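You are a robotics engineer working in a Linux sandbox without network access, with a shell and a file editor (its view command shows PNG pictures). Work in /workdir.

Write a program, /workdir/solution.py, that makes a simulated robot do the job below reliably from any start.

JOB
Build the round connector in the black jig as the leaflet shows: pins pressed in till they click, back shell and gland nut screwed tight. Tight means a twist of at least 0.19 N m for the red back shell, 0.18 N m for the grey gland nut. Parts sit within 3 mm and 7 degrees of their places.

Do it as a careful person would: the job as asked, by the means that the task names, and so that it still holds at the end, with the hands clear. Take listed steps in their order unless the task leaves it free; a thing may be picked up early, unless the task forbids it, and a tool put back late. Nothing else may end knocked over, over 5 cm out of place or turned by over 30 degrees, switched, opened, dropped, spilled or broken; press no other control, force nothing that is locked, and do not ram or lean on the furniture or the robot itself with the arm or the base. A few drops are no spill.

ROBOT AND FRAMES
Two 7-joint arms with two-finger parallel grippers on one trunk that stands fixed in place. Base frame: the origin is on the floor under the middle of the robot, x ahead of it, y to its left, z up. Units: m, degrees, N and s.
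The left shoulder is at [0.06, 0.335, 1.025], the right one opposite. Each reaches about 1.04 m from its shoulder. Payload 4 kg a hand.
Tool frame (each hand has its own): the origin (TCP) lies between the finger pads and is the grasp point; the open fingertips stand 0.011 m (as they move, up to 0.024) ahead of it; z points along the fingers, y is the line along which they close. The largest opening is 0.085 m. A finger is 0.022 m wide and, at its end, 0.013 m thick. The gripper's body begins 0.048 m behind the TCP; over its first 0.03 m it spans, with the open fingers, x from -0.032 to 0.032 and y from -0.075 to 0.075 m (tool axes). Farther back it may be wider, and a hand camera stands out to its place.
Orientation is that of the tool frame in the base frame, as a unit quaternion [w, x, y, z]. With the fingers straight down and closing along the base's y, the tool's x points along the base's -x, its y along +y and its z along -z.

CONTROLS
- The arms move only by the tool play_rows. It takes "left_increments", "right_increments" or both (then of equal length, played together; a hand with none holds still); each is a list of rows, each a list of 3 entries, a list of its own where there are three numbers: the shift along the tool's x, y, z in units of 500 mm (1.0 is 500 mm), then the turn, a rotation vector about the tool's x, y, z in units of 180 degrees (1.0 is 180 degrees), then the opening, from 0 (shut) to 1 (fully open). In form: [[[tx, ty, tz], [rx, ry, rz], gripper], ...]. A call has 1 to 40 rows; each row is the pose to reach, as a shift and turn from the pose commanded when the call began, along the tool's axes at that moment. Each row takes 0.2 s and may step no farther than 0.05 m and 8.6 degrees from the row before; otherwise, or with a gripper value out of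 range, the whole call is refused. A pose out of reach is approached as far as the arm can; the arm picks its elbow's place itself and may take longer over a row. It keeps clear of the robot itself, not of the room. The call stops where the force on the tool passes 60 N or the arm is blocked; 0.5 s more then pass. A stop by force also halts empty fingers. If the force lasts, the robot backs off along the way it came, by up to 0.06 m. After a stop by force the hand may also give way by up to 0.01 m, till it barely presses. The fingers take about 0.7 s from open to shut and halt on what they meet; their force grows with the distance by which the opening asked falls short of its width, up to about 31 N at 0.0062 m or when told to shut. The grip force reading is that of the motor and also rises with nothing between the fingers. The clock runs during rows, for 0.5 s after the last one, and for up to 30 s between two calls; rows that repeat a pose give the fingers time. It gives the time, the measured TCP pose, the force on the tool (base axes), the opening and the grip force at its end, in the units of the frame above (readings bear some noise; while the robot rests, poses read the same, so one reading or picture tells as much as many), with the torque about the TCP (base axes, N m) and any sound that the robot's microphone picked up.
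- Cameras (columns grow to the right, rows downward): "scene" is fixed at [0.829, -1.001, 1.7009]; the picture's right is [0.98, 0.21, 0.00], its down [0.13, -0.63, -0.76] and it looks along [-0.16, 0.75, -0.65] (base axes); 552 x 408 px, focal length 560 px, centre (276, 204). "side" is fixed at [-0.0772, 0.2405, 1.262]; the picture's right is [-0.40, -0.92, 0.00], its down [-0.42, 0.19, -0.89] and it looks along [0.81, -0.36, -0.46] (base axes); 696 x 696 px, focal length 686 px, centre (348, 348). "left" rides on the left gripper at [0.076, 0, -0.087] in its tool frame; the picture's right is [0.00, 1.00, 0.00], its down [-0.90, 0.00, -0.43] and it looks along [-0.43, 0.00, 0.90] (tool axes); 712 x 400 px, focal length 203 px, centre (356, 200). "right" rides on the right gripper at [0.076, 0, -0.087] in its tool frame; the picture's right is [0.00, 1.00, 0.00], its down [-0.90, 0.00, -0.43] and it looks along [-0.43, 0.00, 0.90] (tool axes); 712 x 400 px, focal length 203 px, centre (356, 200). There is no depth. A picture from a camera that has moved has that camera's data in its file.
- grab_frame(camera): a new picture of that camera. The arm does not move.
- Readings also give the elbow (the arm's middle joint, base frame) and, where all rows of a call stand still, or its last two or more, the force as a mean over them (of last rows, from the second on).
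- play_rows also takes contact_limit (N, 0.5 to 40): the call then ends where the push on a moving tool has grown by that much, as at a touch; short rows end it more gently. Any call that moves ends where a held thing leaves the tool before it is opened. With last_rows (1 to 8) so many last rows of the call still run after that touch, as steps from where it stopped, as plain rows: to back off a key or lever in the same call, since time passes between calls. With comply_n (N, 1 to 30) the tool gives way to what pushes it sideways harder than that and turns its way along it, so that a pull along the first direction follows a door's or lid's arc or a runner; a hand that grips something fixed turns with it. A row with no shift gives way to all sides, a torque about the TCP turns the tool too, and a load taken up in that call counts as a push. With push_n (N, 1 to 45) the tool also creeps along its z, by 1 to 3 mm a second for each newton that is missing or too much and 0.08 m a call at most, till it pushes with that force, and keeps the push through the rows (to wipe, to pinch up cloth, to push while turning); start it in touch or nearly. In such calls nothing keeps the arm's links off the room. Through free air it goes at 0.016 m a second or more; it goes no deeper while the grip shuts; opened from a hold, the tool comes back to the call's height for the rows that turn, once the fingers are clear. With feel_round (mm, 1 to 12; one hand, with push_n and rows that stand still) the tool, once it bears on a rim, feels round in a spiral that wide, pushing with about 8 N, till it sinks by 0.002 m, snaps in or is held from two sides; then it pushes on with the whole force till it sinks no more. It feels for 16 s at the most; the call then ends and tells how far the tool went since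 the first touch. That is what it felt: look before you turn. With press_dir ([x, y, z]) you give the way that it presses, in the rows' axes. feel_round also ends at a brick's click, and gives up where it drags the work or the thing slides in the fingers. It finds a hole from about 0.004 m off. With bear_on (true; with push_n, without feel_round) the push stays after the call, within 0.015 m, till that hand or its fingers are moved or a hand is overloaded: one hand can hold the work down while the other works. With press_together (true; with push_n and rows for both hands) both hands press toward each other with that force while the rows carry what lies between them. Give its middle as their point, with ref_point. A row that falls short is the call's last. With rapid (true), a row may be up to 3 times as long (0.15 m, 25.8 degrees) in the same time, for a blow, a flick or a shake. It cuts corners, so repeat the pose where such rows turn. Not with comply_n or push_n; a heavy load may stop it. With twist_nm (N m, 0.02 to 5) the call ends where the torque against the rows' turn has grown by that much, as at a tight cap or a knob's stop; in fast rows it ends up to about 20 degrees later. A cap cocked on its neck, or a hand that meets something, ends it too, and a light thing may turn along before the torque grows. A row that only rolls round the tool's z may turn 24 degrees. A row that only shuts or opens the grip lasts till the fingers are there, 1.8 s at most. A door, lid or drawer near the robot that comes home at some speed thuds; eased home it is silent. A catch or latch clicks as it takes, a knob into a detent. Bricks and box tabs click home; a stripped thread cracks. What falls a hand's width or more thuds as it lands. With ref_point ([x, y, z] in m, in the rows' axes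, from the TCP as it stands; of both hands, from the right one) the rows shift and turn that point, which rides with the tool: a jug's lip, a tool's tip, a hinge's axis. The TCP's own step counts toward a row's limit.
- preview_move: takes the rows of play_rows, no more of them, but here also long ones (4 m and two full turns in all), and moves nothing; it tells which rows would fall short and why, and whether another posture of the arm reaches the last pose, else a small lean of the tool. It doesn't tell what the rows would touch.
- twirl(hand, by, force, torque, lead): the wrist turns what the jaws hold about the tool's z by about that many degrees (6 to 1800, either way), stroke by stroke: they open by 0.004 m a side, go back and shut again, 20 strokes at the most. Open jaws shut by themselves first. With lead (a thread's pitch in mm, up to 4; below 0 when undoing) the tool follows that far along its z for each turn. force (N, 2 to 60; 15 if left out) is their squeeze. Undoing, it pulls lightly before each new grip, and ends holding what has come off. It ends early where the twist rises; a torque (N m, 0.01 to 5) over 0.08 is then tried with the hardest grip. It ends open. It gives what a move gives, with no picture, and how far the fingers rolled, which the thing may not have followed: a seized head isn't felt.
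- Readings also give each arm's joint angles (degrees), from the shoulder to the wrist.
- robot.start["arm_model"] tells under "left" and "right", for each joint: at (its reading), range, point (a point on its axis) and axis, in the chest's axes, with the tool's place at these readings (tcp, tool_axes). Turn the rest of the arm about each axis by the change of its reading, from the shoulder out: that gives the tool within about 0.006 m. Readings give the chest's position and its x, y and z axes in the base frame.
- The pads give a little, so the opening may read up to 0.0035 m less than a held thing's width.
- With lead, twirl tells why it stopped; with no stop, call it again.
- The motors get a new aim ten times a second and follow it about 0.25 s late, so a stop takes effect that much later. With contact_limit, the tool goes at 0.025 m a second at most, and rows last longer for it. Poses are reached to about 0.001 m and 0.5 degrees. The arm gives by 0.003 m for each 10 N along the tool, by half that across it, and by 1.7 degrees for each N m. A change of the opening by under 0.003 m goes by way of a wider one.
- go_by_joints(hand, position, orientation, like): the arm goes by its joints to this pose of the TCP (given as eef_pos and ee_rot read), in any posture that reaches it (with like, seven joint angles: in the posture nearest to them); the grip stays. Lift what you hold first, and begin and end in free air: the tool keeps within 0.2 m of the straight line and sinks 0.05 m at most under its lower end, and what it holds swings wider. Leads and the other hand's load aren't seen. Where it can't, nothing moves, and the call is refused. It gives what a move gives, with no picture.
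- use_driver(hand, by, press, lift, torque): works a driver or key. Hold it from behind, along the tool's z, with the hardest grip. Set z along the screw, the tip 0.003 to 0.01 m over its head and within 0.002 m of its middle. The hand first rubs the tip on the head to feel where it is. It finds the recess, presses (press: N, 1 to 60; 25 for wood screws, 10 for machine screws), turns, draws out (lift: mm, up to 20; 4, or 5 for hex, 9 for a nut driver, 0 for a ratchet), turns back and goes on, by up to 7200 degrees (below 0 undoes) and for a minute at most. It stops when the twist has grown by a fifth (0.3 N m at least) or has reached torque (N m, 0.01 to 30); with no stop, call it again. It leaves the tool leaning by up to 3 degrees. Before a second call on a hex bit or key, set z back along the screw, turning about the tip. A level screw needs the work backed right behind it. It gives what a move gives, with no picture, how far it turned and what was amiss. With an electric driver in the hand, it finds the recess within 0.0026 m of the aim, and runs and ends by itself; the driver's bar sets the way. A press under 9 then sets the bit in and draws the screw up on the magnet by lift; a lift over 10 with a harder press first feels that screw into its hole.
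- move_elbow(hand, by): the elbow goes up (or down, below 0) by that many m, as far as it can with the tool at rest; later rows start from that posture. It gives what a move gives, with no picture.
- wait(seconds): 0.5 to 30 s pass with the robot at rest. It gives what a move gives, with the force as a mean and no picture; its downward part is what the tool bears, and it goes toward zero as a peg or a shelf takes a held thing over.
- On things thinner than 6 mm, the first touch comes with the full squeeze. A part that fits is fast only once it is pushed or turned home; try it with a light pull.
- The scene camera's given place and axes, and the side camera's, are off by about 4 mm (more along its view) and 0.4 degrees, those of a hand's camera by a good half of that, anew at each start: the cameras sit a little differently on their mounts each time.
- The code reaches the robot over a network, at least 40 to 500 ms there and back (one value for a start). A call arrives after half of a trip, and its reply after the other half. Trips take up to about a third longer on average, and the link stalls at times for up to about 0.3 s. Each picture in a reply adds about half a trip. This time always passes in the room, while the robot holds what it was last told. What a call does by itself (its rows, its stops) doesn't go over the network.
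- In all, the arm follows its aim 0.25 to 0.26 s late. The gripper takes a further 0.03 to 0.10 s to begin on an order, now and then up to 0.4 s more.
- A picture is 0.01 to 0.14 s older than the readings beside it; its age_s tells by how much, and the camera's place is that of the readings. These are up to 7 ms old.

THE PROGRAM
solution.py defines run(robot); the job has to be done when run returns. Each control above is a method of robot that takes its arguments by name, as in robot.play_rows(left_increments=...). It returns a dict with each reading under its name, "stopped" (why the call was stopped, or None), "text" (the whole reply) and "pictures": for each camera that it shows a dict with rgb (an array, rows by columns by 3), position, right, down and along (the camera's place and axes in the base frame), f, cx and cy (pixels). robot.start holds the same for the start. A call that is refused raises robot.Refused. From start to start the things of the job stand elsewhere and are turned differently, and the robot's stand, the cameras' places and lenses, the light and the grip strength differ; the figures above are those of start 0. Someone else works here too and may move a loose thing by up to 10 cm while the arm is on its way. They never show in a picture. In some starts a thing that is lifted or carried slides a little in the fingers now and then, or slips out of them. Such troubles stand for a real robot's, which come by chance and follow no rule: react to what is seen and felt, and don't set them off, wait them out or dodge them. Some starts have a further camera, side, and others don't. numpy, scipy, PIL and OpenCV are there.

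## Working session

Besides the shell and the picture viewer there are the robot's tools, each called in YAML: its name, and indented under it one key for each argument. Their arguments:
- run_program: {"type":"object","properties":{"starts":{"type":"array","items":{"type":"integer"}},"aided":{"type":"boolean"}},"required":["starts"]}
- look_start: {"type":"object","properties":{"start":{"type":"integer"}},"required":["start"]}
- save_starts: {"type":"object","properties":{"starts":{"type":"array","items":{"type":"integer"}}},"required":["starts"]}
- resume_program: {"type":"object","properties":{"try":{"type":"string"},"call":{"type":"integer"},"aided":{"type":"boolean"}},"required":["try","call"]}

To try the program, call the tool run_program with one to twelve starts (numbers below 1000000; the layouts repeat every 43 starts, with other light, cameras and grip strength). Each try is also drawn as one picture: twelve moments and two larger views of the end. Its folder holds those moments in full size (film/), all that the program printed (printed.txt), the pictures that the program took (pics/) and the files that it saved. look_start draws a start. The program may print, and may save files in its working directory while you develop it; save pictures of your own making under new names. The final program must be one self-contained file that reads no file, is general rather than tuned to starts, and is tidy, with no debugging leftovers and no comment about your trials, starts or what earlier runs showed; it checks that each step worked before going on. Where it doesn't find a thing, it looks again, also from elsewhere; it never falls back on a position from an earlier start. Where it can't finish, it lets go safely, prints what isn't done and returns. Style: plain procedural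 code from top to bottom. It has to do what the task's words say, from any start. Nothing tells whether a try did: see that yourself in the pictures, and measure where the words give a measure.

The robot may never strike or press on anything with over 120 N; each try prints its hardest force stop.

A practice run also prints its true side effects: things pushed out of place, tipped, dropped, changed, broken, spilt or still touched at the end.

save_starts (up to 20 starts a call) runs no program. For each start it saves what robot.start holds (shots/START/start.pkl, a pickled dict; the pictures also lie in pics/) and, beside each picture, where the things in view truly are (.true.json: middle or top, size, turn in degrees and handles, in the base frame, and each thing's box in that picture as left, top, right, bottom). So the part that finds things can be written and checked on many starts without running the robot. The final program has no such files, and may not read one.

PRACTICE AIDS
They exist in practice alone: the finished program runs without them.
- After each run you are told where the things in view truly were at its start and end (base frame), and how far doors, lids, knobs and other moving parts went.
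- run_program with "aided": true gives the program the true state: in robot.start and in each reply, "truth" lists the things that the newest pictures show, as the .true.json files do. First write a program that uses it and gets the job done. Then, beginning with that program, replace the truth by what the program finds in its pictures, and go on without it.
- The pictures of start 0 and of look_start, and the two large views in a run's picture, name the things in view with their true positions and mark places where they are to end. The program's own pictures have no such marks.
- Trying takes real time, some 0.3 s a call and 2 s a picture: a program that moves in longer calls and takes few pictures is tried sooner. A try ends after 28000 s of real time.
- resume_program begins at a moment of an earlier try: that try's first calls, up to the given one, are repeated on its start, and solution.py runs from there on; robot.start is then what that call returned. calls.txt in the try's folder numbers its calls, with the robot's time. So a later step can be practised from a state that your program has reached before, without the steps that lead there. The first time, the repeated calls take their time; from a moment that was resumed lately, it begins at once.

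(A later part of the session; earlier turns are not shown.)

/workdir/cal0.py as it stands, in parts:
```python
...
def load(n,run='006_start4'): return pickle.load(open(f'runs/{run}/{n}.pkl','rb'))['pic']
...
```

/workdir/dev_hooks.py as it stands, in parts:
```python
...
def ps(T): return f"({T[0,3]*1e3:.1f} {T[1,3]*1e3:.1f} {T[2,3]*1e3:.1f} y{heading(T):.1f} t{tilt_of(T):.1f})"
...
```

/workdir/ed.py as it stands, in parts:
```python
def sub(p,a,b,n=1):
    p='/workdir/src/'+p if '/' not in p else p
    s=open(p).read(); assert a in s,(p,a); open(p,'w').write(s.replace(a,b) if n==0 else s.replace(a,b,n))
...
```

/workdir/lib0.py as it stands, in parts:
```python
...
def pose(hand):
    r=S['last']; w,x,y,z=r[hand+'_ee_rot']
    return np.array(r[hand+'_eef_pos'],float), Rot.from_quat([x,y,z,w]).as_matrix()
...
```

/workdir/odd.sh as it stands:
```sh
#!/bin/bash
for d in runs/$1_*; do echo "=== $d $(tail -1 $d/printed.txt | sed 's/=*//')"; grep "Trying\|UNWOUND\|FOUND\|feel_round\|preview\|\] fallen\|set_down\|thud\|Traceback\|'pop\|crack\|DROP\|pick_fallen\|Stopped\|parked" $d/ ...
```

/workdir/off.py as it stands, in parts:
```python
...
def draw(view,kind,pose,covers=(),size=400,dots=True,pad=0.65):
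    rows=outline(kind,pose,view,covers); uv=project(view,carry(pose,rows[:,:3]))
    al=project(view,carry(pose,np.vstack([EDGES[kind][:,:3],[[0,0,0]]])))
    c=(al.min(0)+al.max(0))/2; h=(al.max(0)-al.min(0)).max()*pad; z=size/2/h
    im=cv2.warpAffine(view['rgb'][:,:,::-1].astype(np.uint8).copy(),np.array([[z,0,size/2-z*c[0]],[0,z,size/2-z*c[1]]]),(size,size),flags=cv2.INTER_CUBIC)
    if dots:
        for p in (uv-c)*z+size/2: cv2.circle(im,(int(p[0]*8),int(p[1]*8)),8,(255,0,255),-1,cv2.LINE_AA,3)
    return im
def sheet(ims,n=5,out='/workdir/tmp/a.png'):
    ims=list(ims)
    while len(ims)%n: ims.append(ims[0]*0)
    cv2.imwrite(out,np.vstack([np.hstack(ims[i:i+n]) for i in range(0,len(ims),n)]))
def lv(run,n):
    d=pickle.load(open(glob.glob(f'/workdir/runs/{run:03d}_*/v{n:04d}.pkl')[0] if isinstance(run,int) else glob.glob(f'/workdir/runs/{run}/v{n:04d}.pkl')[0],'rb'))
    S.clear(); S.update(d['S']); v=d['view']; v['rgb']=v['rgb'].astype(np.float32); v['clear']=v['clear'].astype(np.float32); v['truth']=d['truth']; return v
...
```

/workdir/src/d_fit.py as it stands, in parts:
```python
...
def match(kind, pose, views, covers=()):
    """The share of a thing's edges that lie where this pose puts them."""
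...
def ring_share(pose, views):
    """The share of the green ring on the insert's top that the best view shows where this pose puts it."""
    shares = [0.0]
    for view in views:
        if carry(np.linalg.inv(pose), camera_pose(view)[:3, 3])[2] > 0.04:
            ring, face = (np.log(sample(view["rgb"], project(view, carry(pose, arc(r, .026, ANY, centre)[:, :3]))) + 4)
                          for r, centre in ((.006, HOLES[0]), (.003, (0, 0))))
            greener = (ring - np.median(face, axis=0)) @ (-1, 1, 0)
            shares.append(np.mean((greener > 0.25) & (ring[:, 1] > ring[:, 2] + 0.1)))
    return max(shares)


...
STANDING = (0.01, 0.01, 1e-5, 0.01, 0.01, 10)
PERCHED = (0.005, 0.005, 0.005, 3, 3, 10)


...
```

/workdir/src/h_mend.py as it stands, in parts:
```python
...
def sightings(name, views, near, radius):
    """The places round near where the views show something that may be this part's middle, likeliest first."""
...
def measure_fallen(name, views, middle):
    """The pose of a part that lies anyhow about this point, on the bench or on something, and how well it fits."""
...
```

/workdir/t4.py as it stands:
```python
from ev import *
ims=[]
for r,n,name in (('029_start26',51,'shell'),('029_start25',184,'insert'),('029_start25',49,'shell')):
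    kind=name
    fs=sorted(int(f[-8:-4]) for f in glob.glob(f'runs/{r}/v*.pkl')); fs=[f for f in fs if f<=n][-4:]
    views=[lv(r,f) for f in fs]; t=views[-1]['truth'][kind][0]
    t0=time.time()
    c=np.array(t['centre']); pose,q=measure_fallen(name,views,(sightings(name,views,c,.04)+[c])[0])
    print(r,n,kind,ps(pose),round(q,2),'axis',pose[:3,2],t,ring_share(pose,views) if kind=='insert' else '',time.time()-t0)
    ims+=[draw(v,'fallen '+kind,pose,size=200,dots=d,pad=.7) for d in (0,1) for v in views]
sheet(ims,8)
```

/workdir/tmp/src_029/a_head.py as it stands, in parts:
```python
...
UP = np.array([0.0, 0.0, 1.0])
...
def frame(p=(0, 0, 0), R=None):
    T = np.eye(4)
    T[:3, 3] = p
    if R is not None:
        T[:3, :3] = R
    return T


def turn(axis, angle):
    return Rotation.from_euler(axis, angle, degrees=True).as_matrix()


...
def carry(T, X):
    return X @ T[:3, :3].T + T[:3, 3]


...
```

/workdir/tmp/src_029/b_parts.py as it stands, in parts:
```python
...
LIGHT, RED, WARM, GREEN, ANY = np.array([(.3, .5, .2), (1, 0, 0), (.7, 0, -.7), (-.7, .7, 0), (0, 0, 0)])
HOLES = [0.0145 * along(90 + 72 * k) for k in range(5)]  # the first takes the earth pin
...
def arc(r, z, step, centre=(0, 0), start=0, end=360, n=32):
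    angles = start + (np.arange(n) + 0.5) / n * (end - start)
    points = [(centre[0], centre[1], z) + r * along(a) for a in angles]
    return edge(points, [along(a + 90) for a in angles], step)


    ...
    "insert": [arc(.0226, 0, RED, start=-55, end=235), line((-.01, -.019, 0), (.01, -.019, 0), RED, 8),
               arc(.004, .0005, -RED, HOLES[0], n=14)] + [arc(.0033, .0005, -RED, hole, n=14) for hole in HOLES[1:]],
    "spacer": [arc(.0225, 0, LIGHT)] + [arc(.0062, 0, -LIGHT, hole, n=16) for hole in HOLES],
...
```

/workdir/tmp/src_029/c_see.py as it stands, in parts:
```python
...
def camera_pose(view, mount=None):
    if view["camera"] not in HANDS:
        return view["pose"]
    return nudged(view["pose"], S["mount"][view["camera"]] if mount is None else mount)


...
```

View /workdir/tmp/a.png

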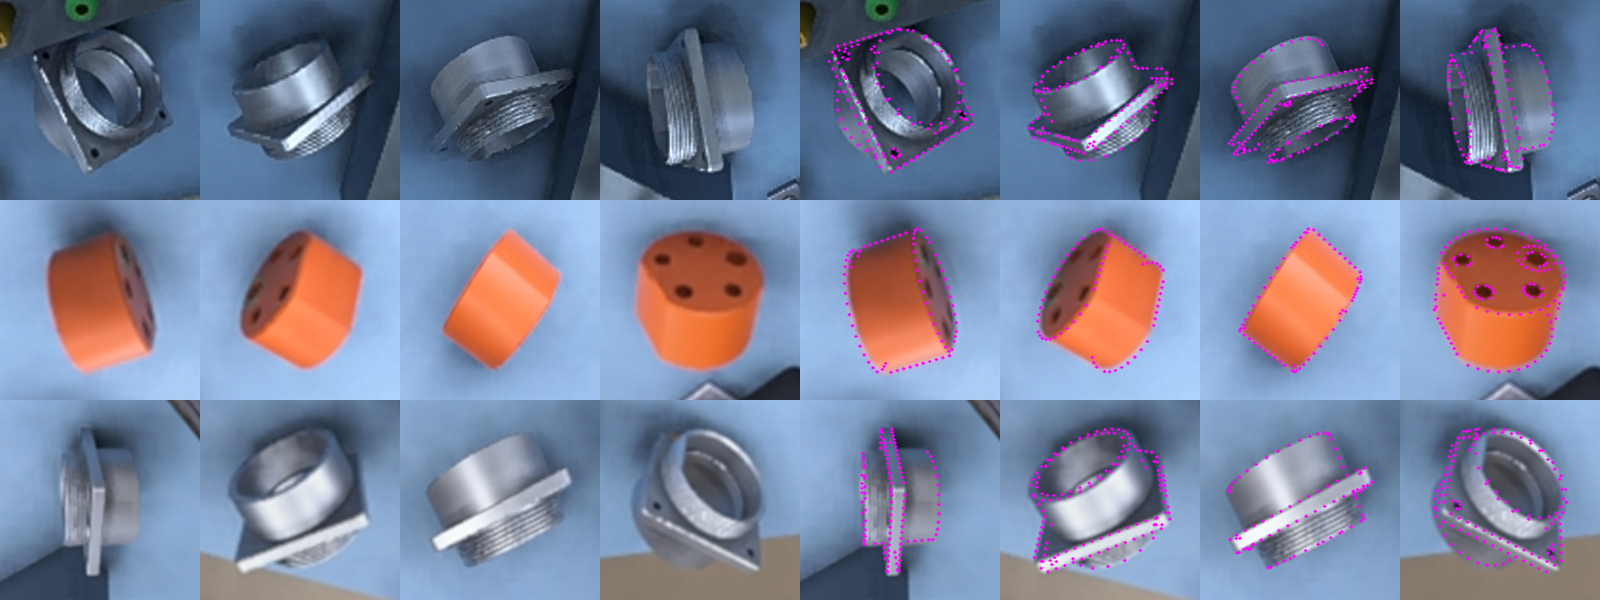

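```bash
cd /workdir && cat > t5.py <<'E'
from ev import *
ims=[]
r,n,name='029_start25',184,'insert'
kind=name
fs=sorted(int(f[-8:-4]) for f in glob.glob(f'runs/{r}/v*.pkl')); fs=[f for f in fs if f<=n][-4:]
views=[lv(r,f) for f in fs]; t=views[-1]['truth'][kind][0]
_fit=fit; F=[]
def fit(*a,**k):
    r=_fit(*a,**k); F.append(r); print(ps(r[0]),round(r[1],2),r[0][:3,2],r[0][:3,1],ring_share(r[0],views)); return r
c=np.array(t['centre']); pose,q=measure_fallen(name,views,(sightings(name,views,c,.04)+[c])[0])
P=pose@frame(.026*UP,turn('y',180))
print('flip',match('fallen insert',P,views),[round(match('fallen insert',P,[v]),2) for v in views],[round(match('fallen insert',pose,[v]),2) for v in views],ring_share(P,views))
ims+=[draw(v,'fallen '+kind,P,size=400,dots=d,pad=.7) for d in (0,1) for v in views]
sheet(ims,4)
E
python t5.py
```

```text
flip 0.5069921895105424 [np.float64(0.38), np.float64(0.47), np.float64(0.67), np.float64(0.58)] [np.float64(0.36), np.float64(0.34), np.float64(0.67), np.float64(0.58)] 0.0
```

View /workdir/tmp/a.png

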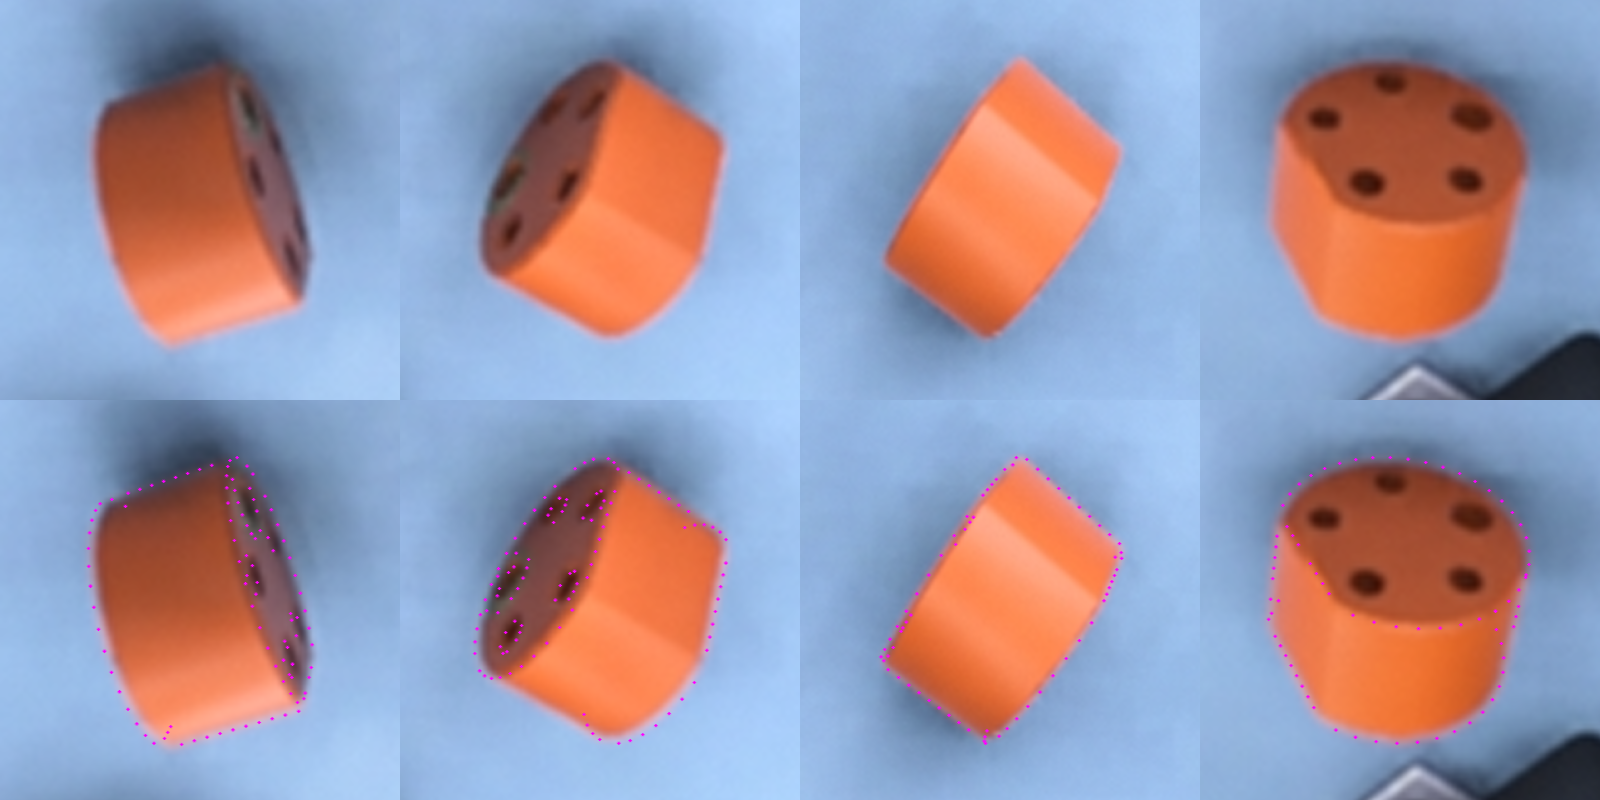

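```bash
cd /workdir && python - <<'E'
from ed import *
sub('src/b_parts.py','arc(.004, .0005, -RED, HOLES[0], n=14)] + [arc(.0033, .0005, -RED, hole, n=14)','arc(.004, 0, -RED, HOLES[0], n=14)] + [arc(.0033, 0, -RED, hole, n=14)')
sub('src/d_fit.py','''    """The share of the green ring on the insert's top that the best view shows where this pose puts it."""
    shares = [0.0]
    for view in views:
        if carry(np.linalg.inv(pose), camera_pose(view)[:3, 3])[2] > 0.04:
''','''    """The share of the green ring on the insert's top that the best view shows; a half if none faces the top."""
    shares = []
    for view in views:
        eye = carry(np.linalg.inv(pose), camera_pose(view)[:3, 3]) - 0.026 * UP
        if eye[2] > 0.5 * np.linalg.norm(eye):
''')
sub('src/d_fit.py','return max(shares)','return max(shares, default=0.5)')
sub('src/d_fit.py','PERCHED = (0.005, 0.005, 0.005, 3, 3, 10)\n','')
E
grep -n PERCHED src/*.py; python t4.py; cat fallen.py
```

```text
029_start26 51 shell (510.30 255.35 766.18 yaw -13.5 tilt 71.5) 0.57 axis [-0.95 -0.07  0.32] {'name': 'flanged shell', 'centre': [0.492, 0.254, 0.772], 'size': [0.06, 0.06, 0.038], 'yaw': -68.0, 'tilt': 71, 'foot_top_z': [0.725, 0.818]}  48.85323524475098
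029_start25 184 insert (718.12 -168.55 763.56 yaw 79.4 tilt 89.5) 0.5 axis [0.18 0.98 0.01] {'name': 'orange insert', 'centre': [0.719, -0.156, 0.762], 'size': [0.045, 0.042, 0.026], 'yaw': -10.0, 'tilt': 90, 'foot_top_z': [0.732, 0.792]} 0.5 34.106356620788574
029_start25 49 shell (400.04 146.56 767.33 yaw 92.6 tilt 82.2) 0.5 axis [ 0.05 -0.99  0.14] {'name': 'flanged shell', 'centre': [0.401, 0.128, 0.77], 'size': [0.06, 0.06, 0.038], 'yaw': 92.0, 'tilt': 82, 'foot_top_z': [0.737, 0.802]}  40.85866641998291
from off import *
CASES=[('017_start7',35,'earth'),('017_start7',59,'brass 1'),('017_start7',81,'brass 4'),('017_start7',105,'nut'),('017_start3',97,'seal'),
('018_start7',31,'insert'),('021_start7',52,'nut'),('021_start7',96,'back'),('021_start7',123,'back'),('021_start7',170,'ring'),('021_start7',193,'spacer'),('021_start7',222,'seal'),('016_start2',20,'shell')]
def load(run,n0,name):
    ns=[n for n in range(n0+1,n0+9) if glob.glob(f'/workdir/runs/{run}/v{n:04d}.pkl')]
    views=[lv(run,n) for n in ns]; views=[v for v in views if v['camera'] in HANDS]
    ts=[t for t in views[-1]['truth'][kind_of(name)] if 'centre' in t]
    t=max(ts,key=lambda t:t['tilt']) if name!='brass 4' else min(ts,key=lambda t:np.linalg.norm(np.array(t['centre'])-(.549,.07,.75)))
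    return views,t,ns
```

```bash
cd /workdir && ./odd.sh 029 170 | head -230
```

```text
=== runs/029_start24  built 12 t 1123.9
[38 103s] play_rows 'it sank and bears again, or is held from two sides', 'the right tool went since the first touch': '[-0.0009, -0.0001, -0.0185]', 'push': "{'push_n': 
[51 118s] FORCED DROP insert 1 11 (462.3 -43.3 759.9 y-72.5 t0.5) h 20 jig 122 edge 59
Trying again: forced drop
[72 165s] fallen insert (462.4 -43.0 740.5 y-70.2 t0.6) q 0.71 colour 0.77 ERR [0.1 0.5 0.4] tilt 0 dyaw -0.2
[72 165s] FOUND insert (462.5 -43.2 739.8 y-70.1 t0.0) ERR [ 0.2  0.4 -0.2] tilt 0 dyaw -0.1
[72 165s] FOUND ran 0 edge 60
[216 420s] FORCED DROP spacer 12 13 (572.1 7.1 834.7 y27.3 t0.0) h 95 jig 1 edge 173
Trying again: forced drop
[229 445s] fallen spacer (572.3 7.3 796.5 y172.6 t0.1) q 0.70 colour 0.76 ERR [0.3 0.3 0.5] tilt 0 dyaw -0.4
[229 445s] FOUND spacer (572.3 7.3 796.5 y172.6 t0.1) ERR [0.3 0.3 0.5] tilt 0 dyaw -0.4
[229 445s] FOUND ran 0 edge 173
[240 485s] FORCED DROP back 7 17 (539.4 -91.8 785.5 y6.0 t0.3) h 46 jig 104 edge 80
Trying again: forced drop
[261 531s] fallen back (534.9 -84.2 741.0 y30.0 t0.2) q 0.74 colour 0.96 ERR [-0.2 -0.4  1. ] tilt 0 dyaw 0.0
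[261 531s] FOUND back (534.6 -84.5 739.8 y25.4 t0.0) ERR [-0.4 -0.5 -0.2] tilt 0 dyaw -0.0
[261 531s] FOUND ran 9 edge 81
[294 707s] FORCED DROP seal 12 18 (575.1 -52.0 856.7 y11.6 t0.0) h 117 jig 59 edge 133
[295 709s] play_rows {'heard': 'thud'} [0.2, 0.1, 0.3] w 0.032
Trying again: forced drop
[307 730s] fallen seal (572.9 7.6 824.0 y-60.1 t1.0) q 0.46 colour 0.04 ERR [ 4.8 86.4 84. ] tilt 180 dyaw -0.0
[323 784s] fallen seal (567.8 -79.0 740.7 y84.0 t1.2) q 0.88 colour 0.97 ERR [-0.1 -0.2  0.7] tilt 180 dyaw -0.0
[323 784s] FOUND seal (568.0 -79.4 739.8 y85.5 t0.0) ERR [ 0.  -0.4 -0.2] tilt 180 dyaw -0.0
[323 784s] FOUND ran 28 edge 109
[382 899s] FORCED DROP nut 9 21 (490.0 -66.2 804.8 y8.1 t0.2) h 65 jig 111 edge 63
Trying again: forced drop
[403 947s] fallen nut (495.3 -34.4 741.2 y-12.0 t0.4) q 0.79 colour 0.87 ERR [ 0.4 -0.4  1.5] tilt 0 dyaw 0.0
[403 947s] FOUND nut (495.5 -34.6 739.8 y-13.9 t0.0) ERR [ 0.5 -0.6  0. ] tilt 0 dyaw 0.0
[403 947s] FOUND ran 32 edge 89
=== runs/029_start25  built 12 t 2188.4
[27 96s] FORCED DROP shell 15 22 (444.0 168.1 786.8 y64.1 t0.2) h 47 jig 306 edge 72
Trying again: forced drop
[49 155s] fallen shell (400.0 146.6 767.3 y92.7 t82.2) q 0.50 colour 0.65 ERR [-0.1 -0.2 -0.1] tilt 82 dyaw 0.7
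[49 155s] FOUND shell (400.7 148.2 769.8 y91.2 t90.0) ERR [ 0.1  1.2 -0.2] tilt 82 dyaw -0.8
[49 155s] FOUND ran 48 edge 55
[60 203s] pick_fallen shell True right cost 2.7 yaw 91 lean -20 w 0.06 slide 0 left 0.2 [] [  42.   43.   -5.   98.  -23.   27. -114.]
[66 227s] set_down shell (693.9 -156.3 739.8 y-100.2 t0.0) lean 70
[68 231s] FOUND shell (693.9 -154.5 739.8 y-100.5 t0.0) ERR [-0.1  0.5 -0.2] tilt 0 dyaw 0.5
[106 299s] FORCED DROP insert 21 29 (625.6 -48.4 796.0 y1.7 t0.0) h 56 jig 57 edge 117
Trying again: forced drop
[119 327s] fallen insert (675.9 -29.7 773.1 y120.6 t94.5) q 0.20 colour 0.00 ERR [114.3  75.   17.9] tilt 180 dyaw 153.6
[135 390s] fallen insert (568.9 -115.0 766.5 y149.9 t178.6) q 0.58 colour 0.63 ERR [-0.3 -0.3  0.4] tilt 180 dyaw -177.1
[135 390s] FOUND insert (568.6 -115.1 765.3 y147.9 t180.0) ERR [-0.4 -0.7 -0.7] tilt 180 dyaw -179.1
[135 390s] FOUND ran 88 edge 30
[146 443s] pick_fallen insert True right cost 3.6 yaw 103 lean -10 w 0.045 slide 0 left 0.8 [] [ 17.  49.   0.  84. -14.  47. -85.]
[152 467s] set_down insert (691.7 -168.9 758.8 y-100.0 t90.0) lean 80
[160 488s] fallen insert (694.5 -117.8 766.1 y-63.1 t179.1) q 0.60 colour 0.49 ERR [-0.1 -0.   0.1] tilt 180 dyaw 178.9
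[160 488s] FOUND insert (694.4 -117.7 765.3 y-62.7 t180.0) ERR [ 0.   0.1 -0.7] tilt 180 dyaw 179.3
[170 534s] pick_fallen insert True right cost 1.5 yaw 87 lean -20 w 0.045 slide 0 left 1.6 [] [   0.   62.  -22.   60.   -0.   55. -102.]
[176 556s] set_down insert (716.7 -168.9 758.8 y80.0 t90.0) lean 70
[184 576s] fallen insert (722.1 -144.0 763.1 y83.9 t85.1) q 0.39 colour 0.48 ERR [-0.4 -0.7  1.3] tilt 90 dyaw 93.9
[192 624s] FOUND insert (722.9 -144.0 758.8 y80.1 t90.0) ERR [ 0.1 -0.5 -4.1] tilt 90 dyaw 90.1
[203 654s] pick_fallen insert True right cost 1.5 yaw 80 lean -20 w 0.045 slide 0 left 0.5 [] [  -5.   63.  -24.   57.    3.   56. -108.]
[209 677s] set_down insert (718.9 -181.3 739.8 y-71.3 t0.0) lean 70
[211 681s] FOUND insert (718.3 -185.4 739.8 y-71.6 t0.0) ERR [ 0.   0.1 -0.2] tilt 180 dyaw -179.6
[445 1102s] FORCED DROP spacer 19 20 (718.9 -156.3 756.8 y40.0 t0.0) h 17 jig 134 edge 106
Trying again: forced drop
[466 1155s] fallen spacer (716.7 -155.5 740.6 y-104.3 t0.2) q 0.75 colour 0.80 ERR [-0.3  0.4  0.6] tilt 0 dyaw 0.7
[466 1155s] FOUND spacer (716.8 -155.6 739.8 y-104.4 t0.0) ERR [-0.2  0.4 -0.2] tilt 0 dyaw 0.6
[466 1155s] FOUND ran 2 edge 105
[505 1252s] set_down back (718.9 -156.3 739.8 y-0.0 t0.0) lean 20
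[516 1273s] FORCED DROP back 5 19 (670.0 -146.4 781.2 y2.8 t0.3) h 41 jig 119 edge 79
Trying again: forced drop
[537 1327s] fallen back (675.7 -147.6 741.2 y165.0 t0.2) q 0.75 colour 0.96 ERR [0.6 0.3 1.2] tilt 0 dyaw 0.0
[537 1327s] FOUND back (675.4 -147.8 739.8 y171.9 t0.0) ERR [ 0.4  0.2 -0.2] tilt 0 dyaw -0.0
[537 1327s] FOUND ran 6 edge 82
Trying again: the arm was stopped on its way: the held thing left the tool
[568 1424s] fallen back (739.7 -112.2 741.1 y75.0 t0.4) q 0.75 colour 0.94 ERR [-0.1  0.6  1.1] tilt 0 dyaw -0.0
[568 1424s] FOUND back (739.9 -112.6 739.8 y79.6 t0.0) ERR [-0.1  0.4 -0.2] tilt 0 dyaw 0.0
[602 1621s] FORCED DROP seal 14 18 (691.4 -50.0 865.2 y0.3 t0.2) h 125 jig 25 edge 163
[603 1624s] play_rows {'heard': 'thud'} [0.1, -0.1, -0.4] w 0.032
Trying again: forced drop
[615 1649s] fallen seal (680.2 -28.9 824.7 y-120.3 t2.6) q 0.51 colour 0.04 ERR [-144.   190.5   84.7] tilt 90 dyaw 0.0
[631 1702s] fallen seal (834.9 -223.2 751.7 y158.3 t90.2) q 0.80 colour 0.96 ERR [ 0.7 -0.2  0.7] tilt 90 dyaw 0.0
[631 1702s] FOUND seal (813.8 -215.0 750.6 y157.8 t90.0) ERR [ 0.  -0.1 -0.4] tilt 90 dyaw 0.0
[631 1702s] FOUND ran 205 edge 131
[642 1738s] pick_fallen seal True right cost 1.8 yaw -22 lean -20 w 0.022 slide 0 left 0.9 [] [  8.  68. -16.  44.  31.  55. 132.]
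[647 1752s] set_down seal (693.9 -156.3 761.8 y80.9 t180.0) lean 70
[649 1756s] FOUND seal (693.7 -157.7 739.8 y80.9 t0.0) ERR [-0.3  0.3 -0.2] tilt 180 dyaw -0.0
[669 1805s] play_rows 'it sank and bears again, or is held from two sides', 'the right tool went since the first touch': '[-0.0004, -0.0038, -0.0127]', 'push': "{'push_n'
[687 1832s] FORCED DROP ring 1 20 (573.3 -45.3 760.4 y0.0 t0.2) h 21 jig 107 edge 83
Trying again: forced drop
[708 1885s] fallen ring (579.1 -46.0 752.3 y-78.0 t178.9) q 0.71 colour 0.97 ERR [0.2 0.1 0.3] tilt 0 dyaw 0.0
[708 1885s] FOUND ring (579.2 -46.0 739.8 y-70.9 t0.0) ERR [ 0.2  0.  -0.2] tilt 0 dyaw 0.0
[708 1885s] FOUND ran 6 edge 87
[746 1970s] FORCED DROP nut 12 14 (694.0 -156.5 756.8 y-0.0 t0.3) h 17 jig 129 edge 89
Trying again: forced drop
[767 2024s] fallen nut (711.6 -146.2 741.2 y30.0 t0.2) q 0.76 colour 0.81 ERR [-0.4 -0.2  1.4] tilt 0 dyaw 0.0
[767 2024s] FOUND nut (711.6 -146.3 739.8 y30.3 t0.0) ERR [-0.4 -0.3  0. ] tilt 0 dyaw -0.0
[767 2024s] FOUND ran 20 edge 108
=== runs/029_start26  built 0 t 862.1
[30 81s] FORCED DROP shell 8 19 (524.8 243.9 784.4 y-57.6 t0.1) h 45 jig 155 edge 204
Trying again: forced drop
[51 123s] fallen shell (474.6 248.4 771.8 y-160.3 t95.8) q 0.35 colour 0.58 ERR [ 0.8 -0.4 -2.1] tilt 71 dyaw -92.3
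[51 123s] FOUND shell (474.5 248.5 769.7 y-165.1 t90.0) ERR [ 0.8 -0.6 -2.3] tilt 71 dyaw -97.1
[51 123s] FOUND ran 51 edge 172
[57 164s] pick_fallen shell True left cost 2.2 yaw -165 lean -40 w 0.06 slide 0 left 0.4 [] [156. -81. 110.  62.  42. 104. -49.]
[62 174s] set_down shell (497.5 280.0 739.7 y67.5 t0.0) lean 50
[80 218s] fallen shell (499.1 276.1 779.7 y-42.8 t175.0) q 0.45 colour 0.87 ERR [ 0.5 -0.4  1.8] tilt 180 dyaw -179.8
[80 218s] FOUND shell (497.8 277.9 777.5 y-42.7 t180.0) ERR [-0.2 -0.1 -0.5] tilt 180 dyaw -179.7
[90 262s] pick_fallen shell True left cost 1.8 yaw -133 lean -10 w 0.06 slide 0 left 0.3 [] [141. -68. 107. 102.  60.  69. -99.]
[91 262s] preview left hand would fall short: row 11, 12, 13, 14, 15, 16, 17, 18, 19, 20, 21, 22, 23 (row 11: joint 1 at its end (1 is at the shoulder); short by 0.009 
Trying again: there is no free spot for the shell
[104 290s] fallen shell (500.6 277.8 779.6 y47.3 t175.2) q 0.46 colour 0.83 ERR [ 0.1 -0.6  1.7] tilt 180 dyaw -89.7
[112 335s] FOUND shell (498.7 278.2 777.5 y47.0 t180.0) ERR [-0.3 -0.8 -0.5] tilt 180 dyaw -90.0
[119 356s] pick_fallen shell True left cost 2.1 yaw 47 lean -10 w 0.06 slide 0 left 0.3 [] [146. -77.  93. 114.  87.  88.  53.]
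[120 356s] preview left hand would fall short: row 16, 17, 18, 19, 20, 21, 22, 23, 24 (row 16: joint 1 at its end (1 is at the shoulder); short by 0.01 m and 7.0 degrees
Trying again: there is no free spot for the shell
[133 385s] fallen shell (499.3 280.4 779.0 y-43.0 t176.2) q 0.46 colour 0.89 ERR [-0.1  0.2  1.1] tilt 180 dyaw -180.0
[141 430s] FOUND shell (498.7 278.7 777.5 y-42.1 t180.0) ERR [-0.3 -0.3 -0.5] tilt 180 dyaw -179.1
[150 452s] pick_fallen shell True left cost 3.8 yaw -132 lean -10 w 0.06 slide 0 left 0.4 [] [147. -55. 126. 101.  43.  55. -86.]
[151 452s] preview left hand would fall short: row 12, 13, 14, 15, 16, 17, 18, 19, 20, 21, 22, 23, 24 (row 12: joint 1 at its end (1 is at the shoulder); short by 0.017 
Trying again: there is no free spot for the shell
[164 480s] fallen shell (500.8 278.3 779.6 y-42.2 t176.1) q 0.48 colour 0.88 ERR [ 0.6 -1.   1.7] tilt 180 dyaw -179.2
[172 524s] FOUND shell (498.9 278.8 777.5 y-42.3 t180.0) ERR [-0.1 -1.2 -0.5] tilt 180 dyaw -179.3
[183 548s] pick_fallen shell True left cost 4.1 yaw 48 lean -10 w 0.06 slide 0 left 1.1 [] [147. -69. 101. 114.  83.  78.  53.]
[184 548s] preview left hand would fall short: row 16, 17, 18, 19, 20, 21, 22, 23, 24 (row 16: joint 1 at its end (1 is at the shoulder); short by 0.011 m and 11.0 degre
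Trying again: there is no free spot for the shell
[197 575s] fallen shell (501.1 277.3 779.7 y-42.5 t175.5) q 0.47 colour 0.88 ERR [ 0.9 -0.9  1.8] tilt 180 dyaw -179.5
[205 620s] FOUND shell (499.4 278.0 777.5 y-42.6 t180.0) ERR [ 0.4 -1.  -0.5] tilt 180 dyaw -179.6
[213 640s] pick_fallen shell True left cost 5.8 yaw -133 lean -10 w 0.06 slide 0 left 0.2 [] [150. -52. 132. 101.  37.  51. -80.]
[214 640s] preview left hand would fall short: row 11, 12, 13, 14, 15, 16, 17, 18, 19, 20, 21, 22, 23 (row 11: joint 1 at its end (1 is at the shoulder); short by 0.009 
Trying again: there is no free spot for the shell
[227 668s] fallen shell (499.3 280.0 779.0 y-42.6 t176.0) q 0.47 colour 0.88 ERR [-0.4 -0.3  1. ] tilt 180 dyaw 179.4
[235 713s] FOUND shell (499.2 278.0 777.5 y-42.8 t180.0) ERR [-0.8 -1.  -0.5] tilt 180 dyaw 179.2
[246 737s] pick_fallen shell True left cost 6.1 yaw 47 lean -10 w 0.06 slide 0 left 0.3 [] [148. -68. 102. 114.  82.  76.  54.]
[247 737s] preview left hand would fall short: row 16, 17, 18, 19, 20, 21, 22, 23, 24 (row 16: joint 1 at its end (1 is at the shoulder); short by 0.011 m and 9.0 degree
Trying again: there is no free spot for the shell
[260 765s] fallen shell (500.8 277.4 779.5 y-42.1 t176.5) q 0.47 colour 0.88 ERR [-0.2 -0.   1.6] tilt 180 dyaw -179.1
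[268 810s] FOUND shell (499.0 277.6 777.5 y-42.7 t180.0) ERR [-1.  -0.4 -0.5] tilt 180 dyaw -179.7
[276 834s] pick_fallen shell True left cost 7.5 yaw -43 lean -20 w 0.06 slide 0 left 0.2 [] [ 155.  -38.  155.  124.    1.    8. -132.]
[277 834s] preview left hand would fall short: row 10, 11, 12, 13, 14, 15, 16, 17, 18, 19, 20, 21, 22 (row 10: joint 1 at its end (1 is at the shoulder); short by 0.01 m
[278 834s] preview left hand would fall short: row 22, 23, 24 (row 22: joint 1 at its end (1 is at the shoulder); short by 0.01 m and 12.0 degrees; another posture of th
[279 834s] preview left hand would fall short: row 10, 11, 12, 13, 14, 15, 16, 17, 18, 19 (row 10: joint 1 at its end (1 is at the shoulder); short by 0.017 m and 7.0 de
Trying again: the arm was stopped on its way: the held thing left the tool
Stopped, as the shell could not be fitted. Not fitted: shell, insert, earth, brass 1, brass 2, brass 3, brass 4, spacer, back, seal, ring, nut.
=== runs/029_start27  built 0 t 513.9
[31 84s] FORCED DROP shell 8 14 (557.3 -109.3 790.7 y-16.4 t0.1) h 51 jig 48 edge 129
[32 86s] play_rows {'heard': 'thud'} [0.1, 0.6, 0.3] w 0.0609
[33 88s] play_rows {'heard': 'thud'} [0.3, 0.1, -0.4] w 0.0
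Trying again: forced drop
[44 108s] fallen shell (575.3 -67.2 743.8 y-135.4 t5.4) q 0.26 colour 0.11 ERR [1354.2   92.6  743.7] tilt 180 dyaw 124.6
[68 191s] fallen shell (732.1 -391.6 764.5 y134.8 t91.2) q 0.12 colour 0.11 ERR [1524.5 -247.1  745.1] tilt 180 dyaw 34.8
[76 237s] fallen shell (792.3 -414.0 757.7 y-107.4 t72.6) q 0.18 colour 0.20 ERR [1558.6 -243.1  744.4] tilt 180 dyaw 152.6
[84 282s] fallen shell (823.2 -380.7 764.9 y45.4 t80.3) q 0.18 colour 0.22 ERR [1589.  -209.5  749.1] tilt 180 dyaw -54.6
[108 374s] fallen shell (1070.1 -46.7 753.0 y20.5 t72.8) q 0.05 colour 0.51 ERR [1866.2  117.3  739.6] tilt 180 dyaw -79.5
[116 399s] fallen shell (1064.5 -46.3 731.9 y-149.7 t23.3) q 0.04 colour 0.27 ERR [1850.7  109.7  730.4] tilt 180 dyaw 110.3
[142 480s] fallen shell (571.0 518.4 750.4 y-9.6 t90.4) q 0.21 colour 0.97 ERR [1368.7  673.2  731.2] tilt 180 dyaw -109.6
Stopped, as the shell is nowhere to be seen. Not fitted: shell, insert, earth, brass 1, brass 2, brass 3, brass 4, spacer, back, seal, ring, nut.
=== runs/029_start28  built 12 t 1142.4
[27 75s] FORCED DROP shell 17 21 (561.9 -55.6 789.7 y-59.8 t0.2) h 50 jig 14 edge 167
Trying again: forced drop
[40 99s] fallen shell (567.6 -68.4 761.7 y-44.8 t26.5) q 0.57 colour 0.92 ERR [-0.   0.2  0.7] tilt 26 dyaw 1.2
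[40 99s] FOUND shell (567.6 -68.4 761.7 y-44.8 t26.5) ERR [-0.   0.2  0.7] tilt 26 dyaw 1.2
[40 99s] FOUND ran 14 edge 162
[50 141s] pick_fallen shell True right cost 0.1 yaw -139 lean -10 w 0.06 slide 0 left 1.4 [] [26. 57. -5. 58.  6. 75. 10.]
[55 151s] set_down shell (435.0 27.5 739.8 y-6.2 t0.0) lean 16
[57 153s] FOUND shell (435.7 28.1 739.8 y-8.4 t0.0) ERR [-0.3  0.1 -0.2] tilt 0 dyaw -0.4
[75 181s] play_rows 'it sank and bears again, or is held from two sides', 'the right tool went since the first touch': '[-0.0009, -0.0007, -0.0184]', 'push': "{'push_n': 
[233 422s] FORCED DROP spacer 3 16 (606.8 -206.9 759.9 y12.5 t0.5) h 20 jig 147 edge 92
Trying again: forced drop
[254 468s] fallen spacer (604.8 -209.5 741.0 y83.1 t0.2) q 0.74 colour 0.82 ERR [-0.1  0.5  1. ] tilt 0 dyaw -0.9
[254 468s] FOUND spacer (604.8 -209.6 739.8 y83.3 t0.0) ERR [-0.2  0.4 -0.2] tilt 0 dyaw -0.7
[254 468s] FOUND ran 3 edge 89
[286 542s] FORCED DROP back 7 19 (637.6 -181.9 759.7 y6.9 t0.2) h 20 jig 135 edge 131
Trying again: forced drop
[307 588s] fallen back (637.8 -181.3 741.1 y-120.0 t0.2) q 0.66 colour 0.99 ERR [-0.3 -0.4  1.1] tilt 0 dyaw -0.0
[307 588s] FOUND back (637.6 -181.4 739.8 y-117.0 t0.0) ERR [-0.4 -0.4 -0.2] tilt 0 dyaw 0.0
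[307 588s] FOUND ran 1 edge 132
[336 757s] FORCED DROP seal 3 20 (651.8 -114.3 759.7 y-0.0 t0.2) h 20 jig 94 edge 189
Trying again: forced drop
[357 804s] fallen seal (649.0 -117.2 740.1 y-165.0 t1.3) q 0.77 colour 0.95 ERR [-0.   0.5  0.1] tilt 0 dyaw 0.0
[357 804s] FOUND seal (649.0 -117.6 739.8 y-155.9 t0.0) ERR [-0.   0.4 -0.2] tilt 0 dyaw -0.0
[357 804s] FOUND ran 4 edge 185
[393 883s] FORCED DROP ring 14 22 (652.7 -33.8 845.1 y10.4 t0.3) h 105 jig 85 edge 247
[394 886s] play_rows {'heard': 'thud'} [0.0, 0.2, -0.3] w 0.0391
Trying again: forced drop
[414 929s] fallen ring (650.9 -42.8 752.8 y30.0 t178.3) q 0.69 colour 0.99 ERR [-0.3  0.2  0.8] tilt 0 dyaw -0.0
[414 929s] FOUND ring (650.5 -42.8 739.8 y28.3 t0.0) ERR [-0.5  0.2 -0.2] tilt 0 dyaw -0.0
[414 929s] FOUND ran 9 edge 239
=== runs/029_start29  built 0 t 245.1
[25 86s] FORCED DROP shell 6 14 (492.4 10.1 790.0 y-88.7 t0.2) h 50 jig 80 edge 118
[26 88s] play_rows {'heard': 'thud'} [-0.6, -0.2, -0.5] w 0.0601
Trying again: forced drop
Stopped, as the shell is nowhere to be seen. Not fitted: shell, insert, earth, brass 1, brass 2, brass 3, brass 4, spacer, back, seal, ring, nut.
=== runs/029_start30  built 12 t 1602.8
[5 31s] UNWOUND [31. 26. 18. 68. -8. 86.  7.]
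[32 98s] FORCED DROP shell 4 10 (610.0 81.1 787.9 y-67.6 t0.1) h 48 jig 79 edge 149
Trying again: forced drop
[45 124s] fallen shell (678.1 37.6 743.0 y134.5 t3.3) q 0.28 colour 0.16 ERR [ 74.5 -53.4  -0.1] tilt 6 dyaw 172.5
[61 187s] fallen shell (605.7 91.3 742.9 y-38.0 t5.3) q 0.62 colour 0.85 ERR [ 0.  -0.1 -0.2] tilt 6 dyaw 0.0
[61 187s] FOUND shell (603.3 92.2 739.8 y-37.9 t0.0) ERR [-0.7  0.2 -3.2] tilt 6 dyaw 0.1
[61 187s] FOUND ran 13 edge 153
[82 256s] play_rows 'it sank and bears again, or is held from two sides', 'the left tool went since the first touch': '[-0.0009, 0.0002, -0.0126]', 'push': "{'push_n': 10
[100 283s] FORCED DROP insert 13 19 (613.0 80.5 790.4 y-19.1 t0.2) h 51 jig 76 edge 151
Trying again: forced drop
[113 309s] fallen insert (691.0 52.1 769.3 y61.5 t58.8) q 0.19 colour 0.00 ERR [ 74.7 -34.9  19.3] tilt 8 dyaw 90.5
[129 367s] fallen insert (607.2 79.3 743.1 y-28.6 t6.8) q 0.74 colour 0.81 ERR [-0.5  0.4  0.2] tilt 8 dyaw 0.4
[129 367s] FOUND insert (604.5 78.6 739.8 y-27.2 t0.0) ERR [-1.7  0.2 -3.2] tilt 8 dyaw 1.8
[129 367s] FOUND ran 9 edge 144
[151 440s] play_rows 'it sank and bears again, or is held from two sides', 'the left tool went since the first touch': '[-0.0021, 0.0035, -0.0067]', 'push': "{'push_n': 1
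[309 717s] set_down spacer (540.6 132.5 739.8 y80.0 t0.0) lean 20
[348 780s] FORCED DROP back 11 21 (567.2 25.2 756.8 y11.1 t0.0) h 17 jig 113 edge 80
Trying again: forced drop
[369 829s] fallen back (576.5 74.6 741.0 y-120.0 t0.2) q 0.76 colour 0.98 ERR [ 0.4 -0.5  1. ] tilt 0 dyaw 0.0
[369 829s] FOUND back (576.3 74.4 739.8 y-124.1 t0.0) ERR [ 0.3 -0.6 -0.2] tilt 0 dyaw -0.0
[369 829s] FOUND ran 50 edge 121
[409 1014s] FORCED DROP seal 4 19 (686.5 143.6 779.4 y0.0 t0.6) h 40 jig 101 edge 248
Trying again: forced drop
[430 1064s] fallen seal (681.7 143.6 740.2 y-90.0 t1.2) q 0.90 colour 0.96 ERR [-0.3  0.4  0.2] tilt 0 dyaw 0.0
[430 1064s] FOUND seal (681.8 143.2 739.8 y-96.4 t0.0) ERR [-0.2  0.2 -0.2] tilt 0 dyaw -0.0
[430 1064s] FOUND ran 5 edge 244
[474 1165s] FORCED DROP ring 11 23 (626.7 -39.4 791.8 y-10.0 t0.2) h 52 jig 97 edge 75
Trying again: forced drop
[495 1217s] fallen ring (623.6 -36.5 752.2 y-90.0 t179.8) q 0.80 colour 0.99 ERR [-0.4  0.5  0.2] tilt 0 dyaw 0.0
[495 1217s] FOUND ring (623.6 -36.4 739.8 y-96.7 t0.0) ERR [-0.4  0.6 -0.2] tilt 0 dyaw 0.0
[495 1217s] FOUND ran 4 edge 75
[543 1321s] FORCED DROP nut 8 26 (684.8 -122.9 756.7 y-12.2 t0.2) h 17 jig 165 edge 56
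Trying again: forced drop
[573 1398s] fallen nut (670.1 -123.6 741.0 y15.0 t0.8) q 0.78 colour 0.81 ERR [0.1 0.2 1.3] tilt 0 dyaw 0.0
[573 1398s] FOUND nut (670.3 -124.0 739.8 y10.9 t0.0) ERR [0.3 0.  0. ] tilt 0 dyaw -0.0
[573 1398s] FOUND ran 15 edge 45
[589 1459s] set_down nut (540.6 107.5 739.8 y20.0 t0.0) lean 21
=== runs/029_start31  built 12 t 1536.7
[26 75s] FORCED DROP shell 14 27 (492.7 15.4 789.5 y-127.3 t0.4) h 50 jig 80 edge 121
Trying again: forced drop
[47 119s] fallen shell (436.1 78.8 779.7 y-26.6 t175.8) q 0.51 colour 0.85 ERR [-0.7  0.1  1.8] tilt 180 dyaw 179.4
[47 119s] FOUND shell (437.4 78.0 777.5 y-26.4 t180.0) ERR [-0.6  0.  -0.5] tilt 180 dyaw 179.6
[47 119s] FOUND ran 84 edge 125
[55 160s] pick_fallen shell True right cost 1.4 yaw -26 lean -40 w 0.06 slide 0 left 0.5 [] [66. 55. -6. 88. 56. 58. 44.]
```

```bash
cd /workdir && python - <<'E'
import pickle,glob,numpy as np
np.set_printoptions(precision=2,suppress=True,linewidth=200)
for f in sorted(glob.glob('runs/029_start26/v*.pkl'))[:22]:
    d=pickle.load(open(f,'rb')); n=d['S']['now']; h=d['view']['camera']
    print(f[-8:],h,np.array(n[h+'_eef_pos']),np.round(n[h+'_joint angles']),np.array(n[h+'_elbow']))
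import collections
cnt=collections.Counter()
for r in sorted(glob.glob('runs/02[789]_*')):
    w=[]
    for f in sorted(glob.glob(r+'/v*.pkl')):
        d=pickle.load(open(f,'rb')); n=d['S']['now']; h=d['view']['camera']; j=np.array(n[h+'_joint angles'])
        if abs(j[0])>100 or j[1]<0 or abs(j[2])>100 or abs(j[4])>100: w.append((f[-8:-4],h[0],np.round(j).astype(int).tolist()))
    print(r,len(w),w[:3])
E
```

```text
0003.pkl left [0.62 0.12 0.88] [173. -61. 114.  66.  54.  82. 104.] [0.43 0.36 1.23]
0005.pkl left [0.61 0.12 0.82] [173. -64. 120.  72.  54.  73.  82.] [0.44 0.36 1.22]
0007.pkl left [0.61 0.11 0.82] [175. -63. 123.  71.  51.  72.  -7.] [0.43 0.35 1.22]
0009.pkl left [0.54 0.16 0.82] [166. -54. 123.  92.  50.  62. -24.] [0.39 0.4  1.27]
0011.pkl left [0.6  0.1  0.82] [ 176.  -62.  123.   73.   51.   71. -119.] [0.43 0.35 1.23]
0017.pkl left [0.46 0.35 0.82] [ 137.  -45.  122.  114.   50.   50. -132.] [0.28 0.52 1.33]
0019.pkl left [0.46 0.34 0.82] [134. -51. 112. 114.  58.  58. -96.] [0.29 0.55 1.29]
0029.pkl left [0.46 0.34 0.81] [135. -52. 114. 115.  60.  57. -97.] [0.3  0.55 1.29]
0037.pkl left [0.54 0.28 0.96] [ 148.  -40.  117.   88.   37.   75. -129.] [0.3  0.46 1.35]
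0039.pkl left [0.61 0.23 0.96] [158. -57. 104.  69.  54.  91. -57.] [0.39 0.45 1.26]
0041.pkl left [0.57 0.15 0.96] [164. -62.  92.  74.  62.  96.   7.] [0.41 0.42 1.23]
0043.pkl left [0.49 0.17 0.96] [156. -64.  78.  94.  64.  99.  71.] [0.41 0.47 1.21]
0045.pkl left [0.44 0.21 0.86] [150. -71.  82. 113.  70.  90.  58.] [0.41 0.52 1.17]
0047.pkl left [0.58 0.22 0.88] [156. -62. 104.  83.  60.  81. -30.] [0.4  0.47 1.23]
0049.pkl left [0.44 0.28 0.86] [138. -55.  98. 116.  60.  69. -44.] [0.32 0.55 1.27]
0051.pkl left [0.49 0.31 0.84] [ 146.  -42.  128.  108.   43.   51. -137.] [0.3  0.47 1.34]
0064.pkl left [0.48 0.28 0.87] [139. -55. 101. 108.  58.  71. -39.] [0.33 0.54 1.28]
0066.pkl left [0.49 0.35 0.96] [ 136.  -30.  123.   99.   28.   67. -122.] [0.22 0.46 1.39]
0068.pkl left [0.56 0.31 0.96] [144. -49. 107.  83.  46.  82. -59.] [0.32 0.5  1.31]
0070.pkl left [0.53 0.22 0.96] [151. -56.  91.  88.  57.  90.   1.] [0.37 0.49 1.26]
0072.pkl left [0.45 0.23 0.96] [146. -64.  72. 104.  60.  99.  63.] [0.38 0.54 1.21]
0074.pkl left [0.45 0.26 0.83] [143. -77.  83. 115.  75.  91.  59.] [0.39 0.57 1.13]
runs/027_start0 0 []
runs/027_start1 0 []
runs/027_start11 0 []
runs/027_start14 0 []
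runs/027_start15 0 []
runs/027_start16 0 []
runs/027_start17 0 []
runs/027_start18 0 []
runs/027_start2 0 []
runs/027_start4 0 []
runs/027_start5 0 []
runs/027_start7 0 []
runs/028_start10 0 []
runs/028_start12 0 []
runs/028_start13 0 []
runs/028_start19 0 []
runs/028_start20 0 []
runs/028_start21 0 []
runs/028_start22 0 []
runs/028_start23 0 []
runs/028_start3 0 []
runs/028_start6 1 [('0060', 'l', [175, -64, 117, 76, 57, 73, 79])]
runs/028_start8 0 []
runs/028_start9 0 []
runs/029_start24 0 []
runs/029_start25 0 []
runs/029_start26 73 [('0003', 'l', [173, -61, 114, 66, 54, 82, 104]), ('0005', 'l', [173, -64, 120, 72, 54, 73, 82]), ('0007', 'l', [175, -63, 123, 71, 51, 72, -7])]
runs/029_start27 0 []
runs/029_start28 0 []
runs/029_start29 0 []
runs/029_start30 0 []
runs/029_start31 0 []
runs/029_start32 0 []
runs/029_start33 0 []
```

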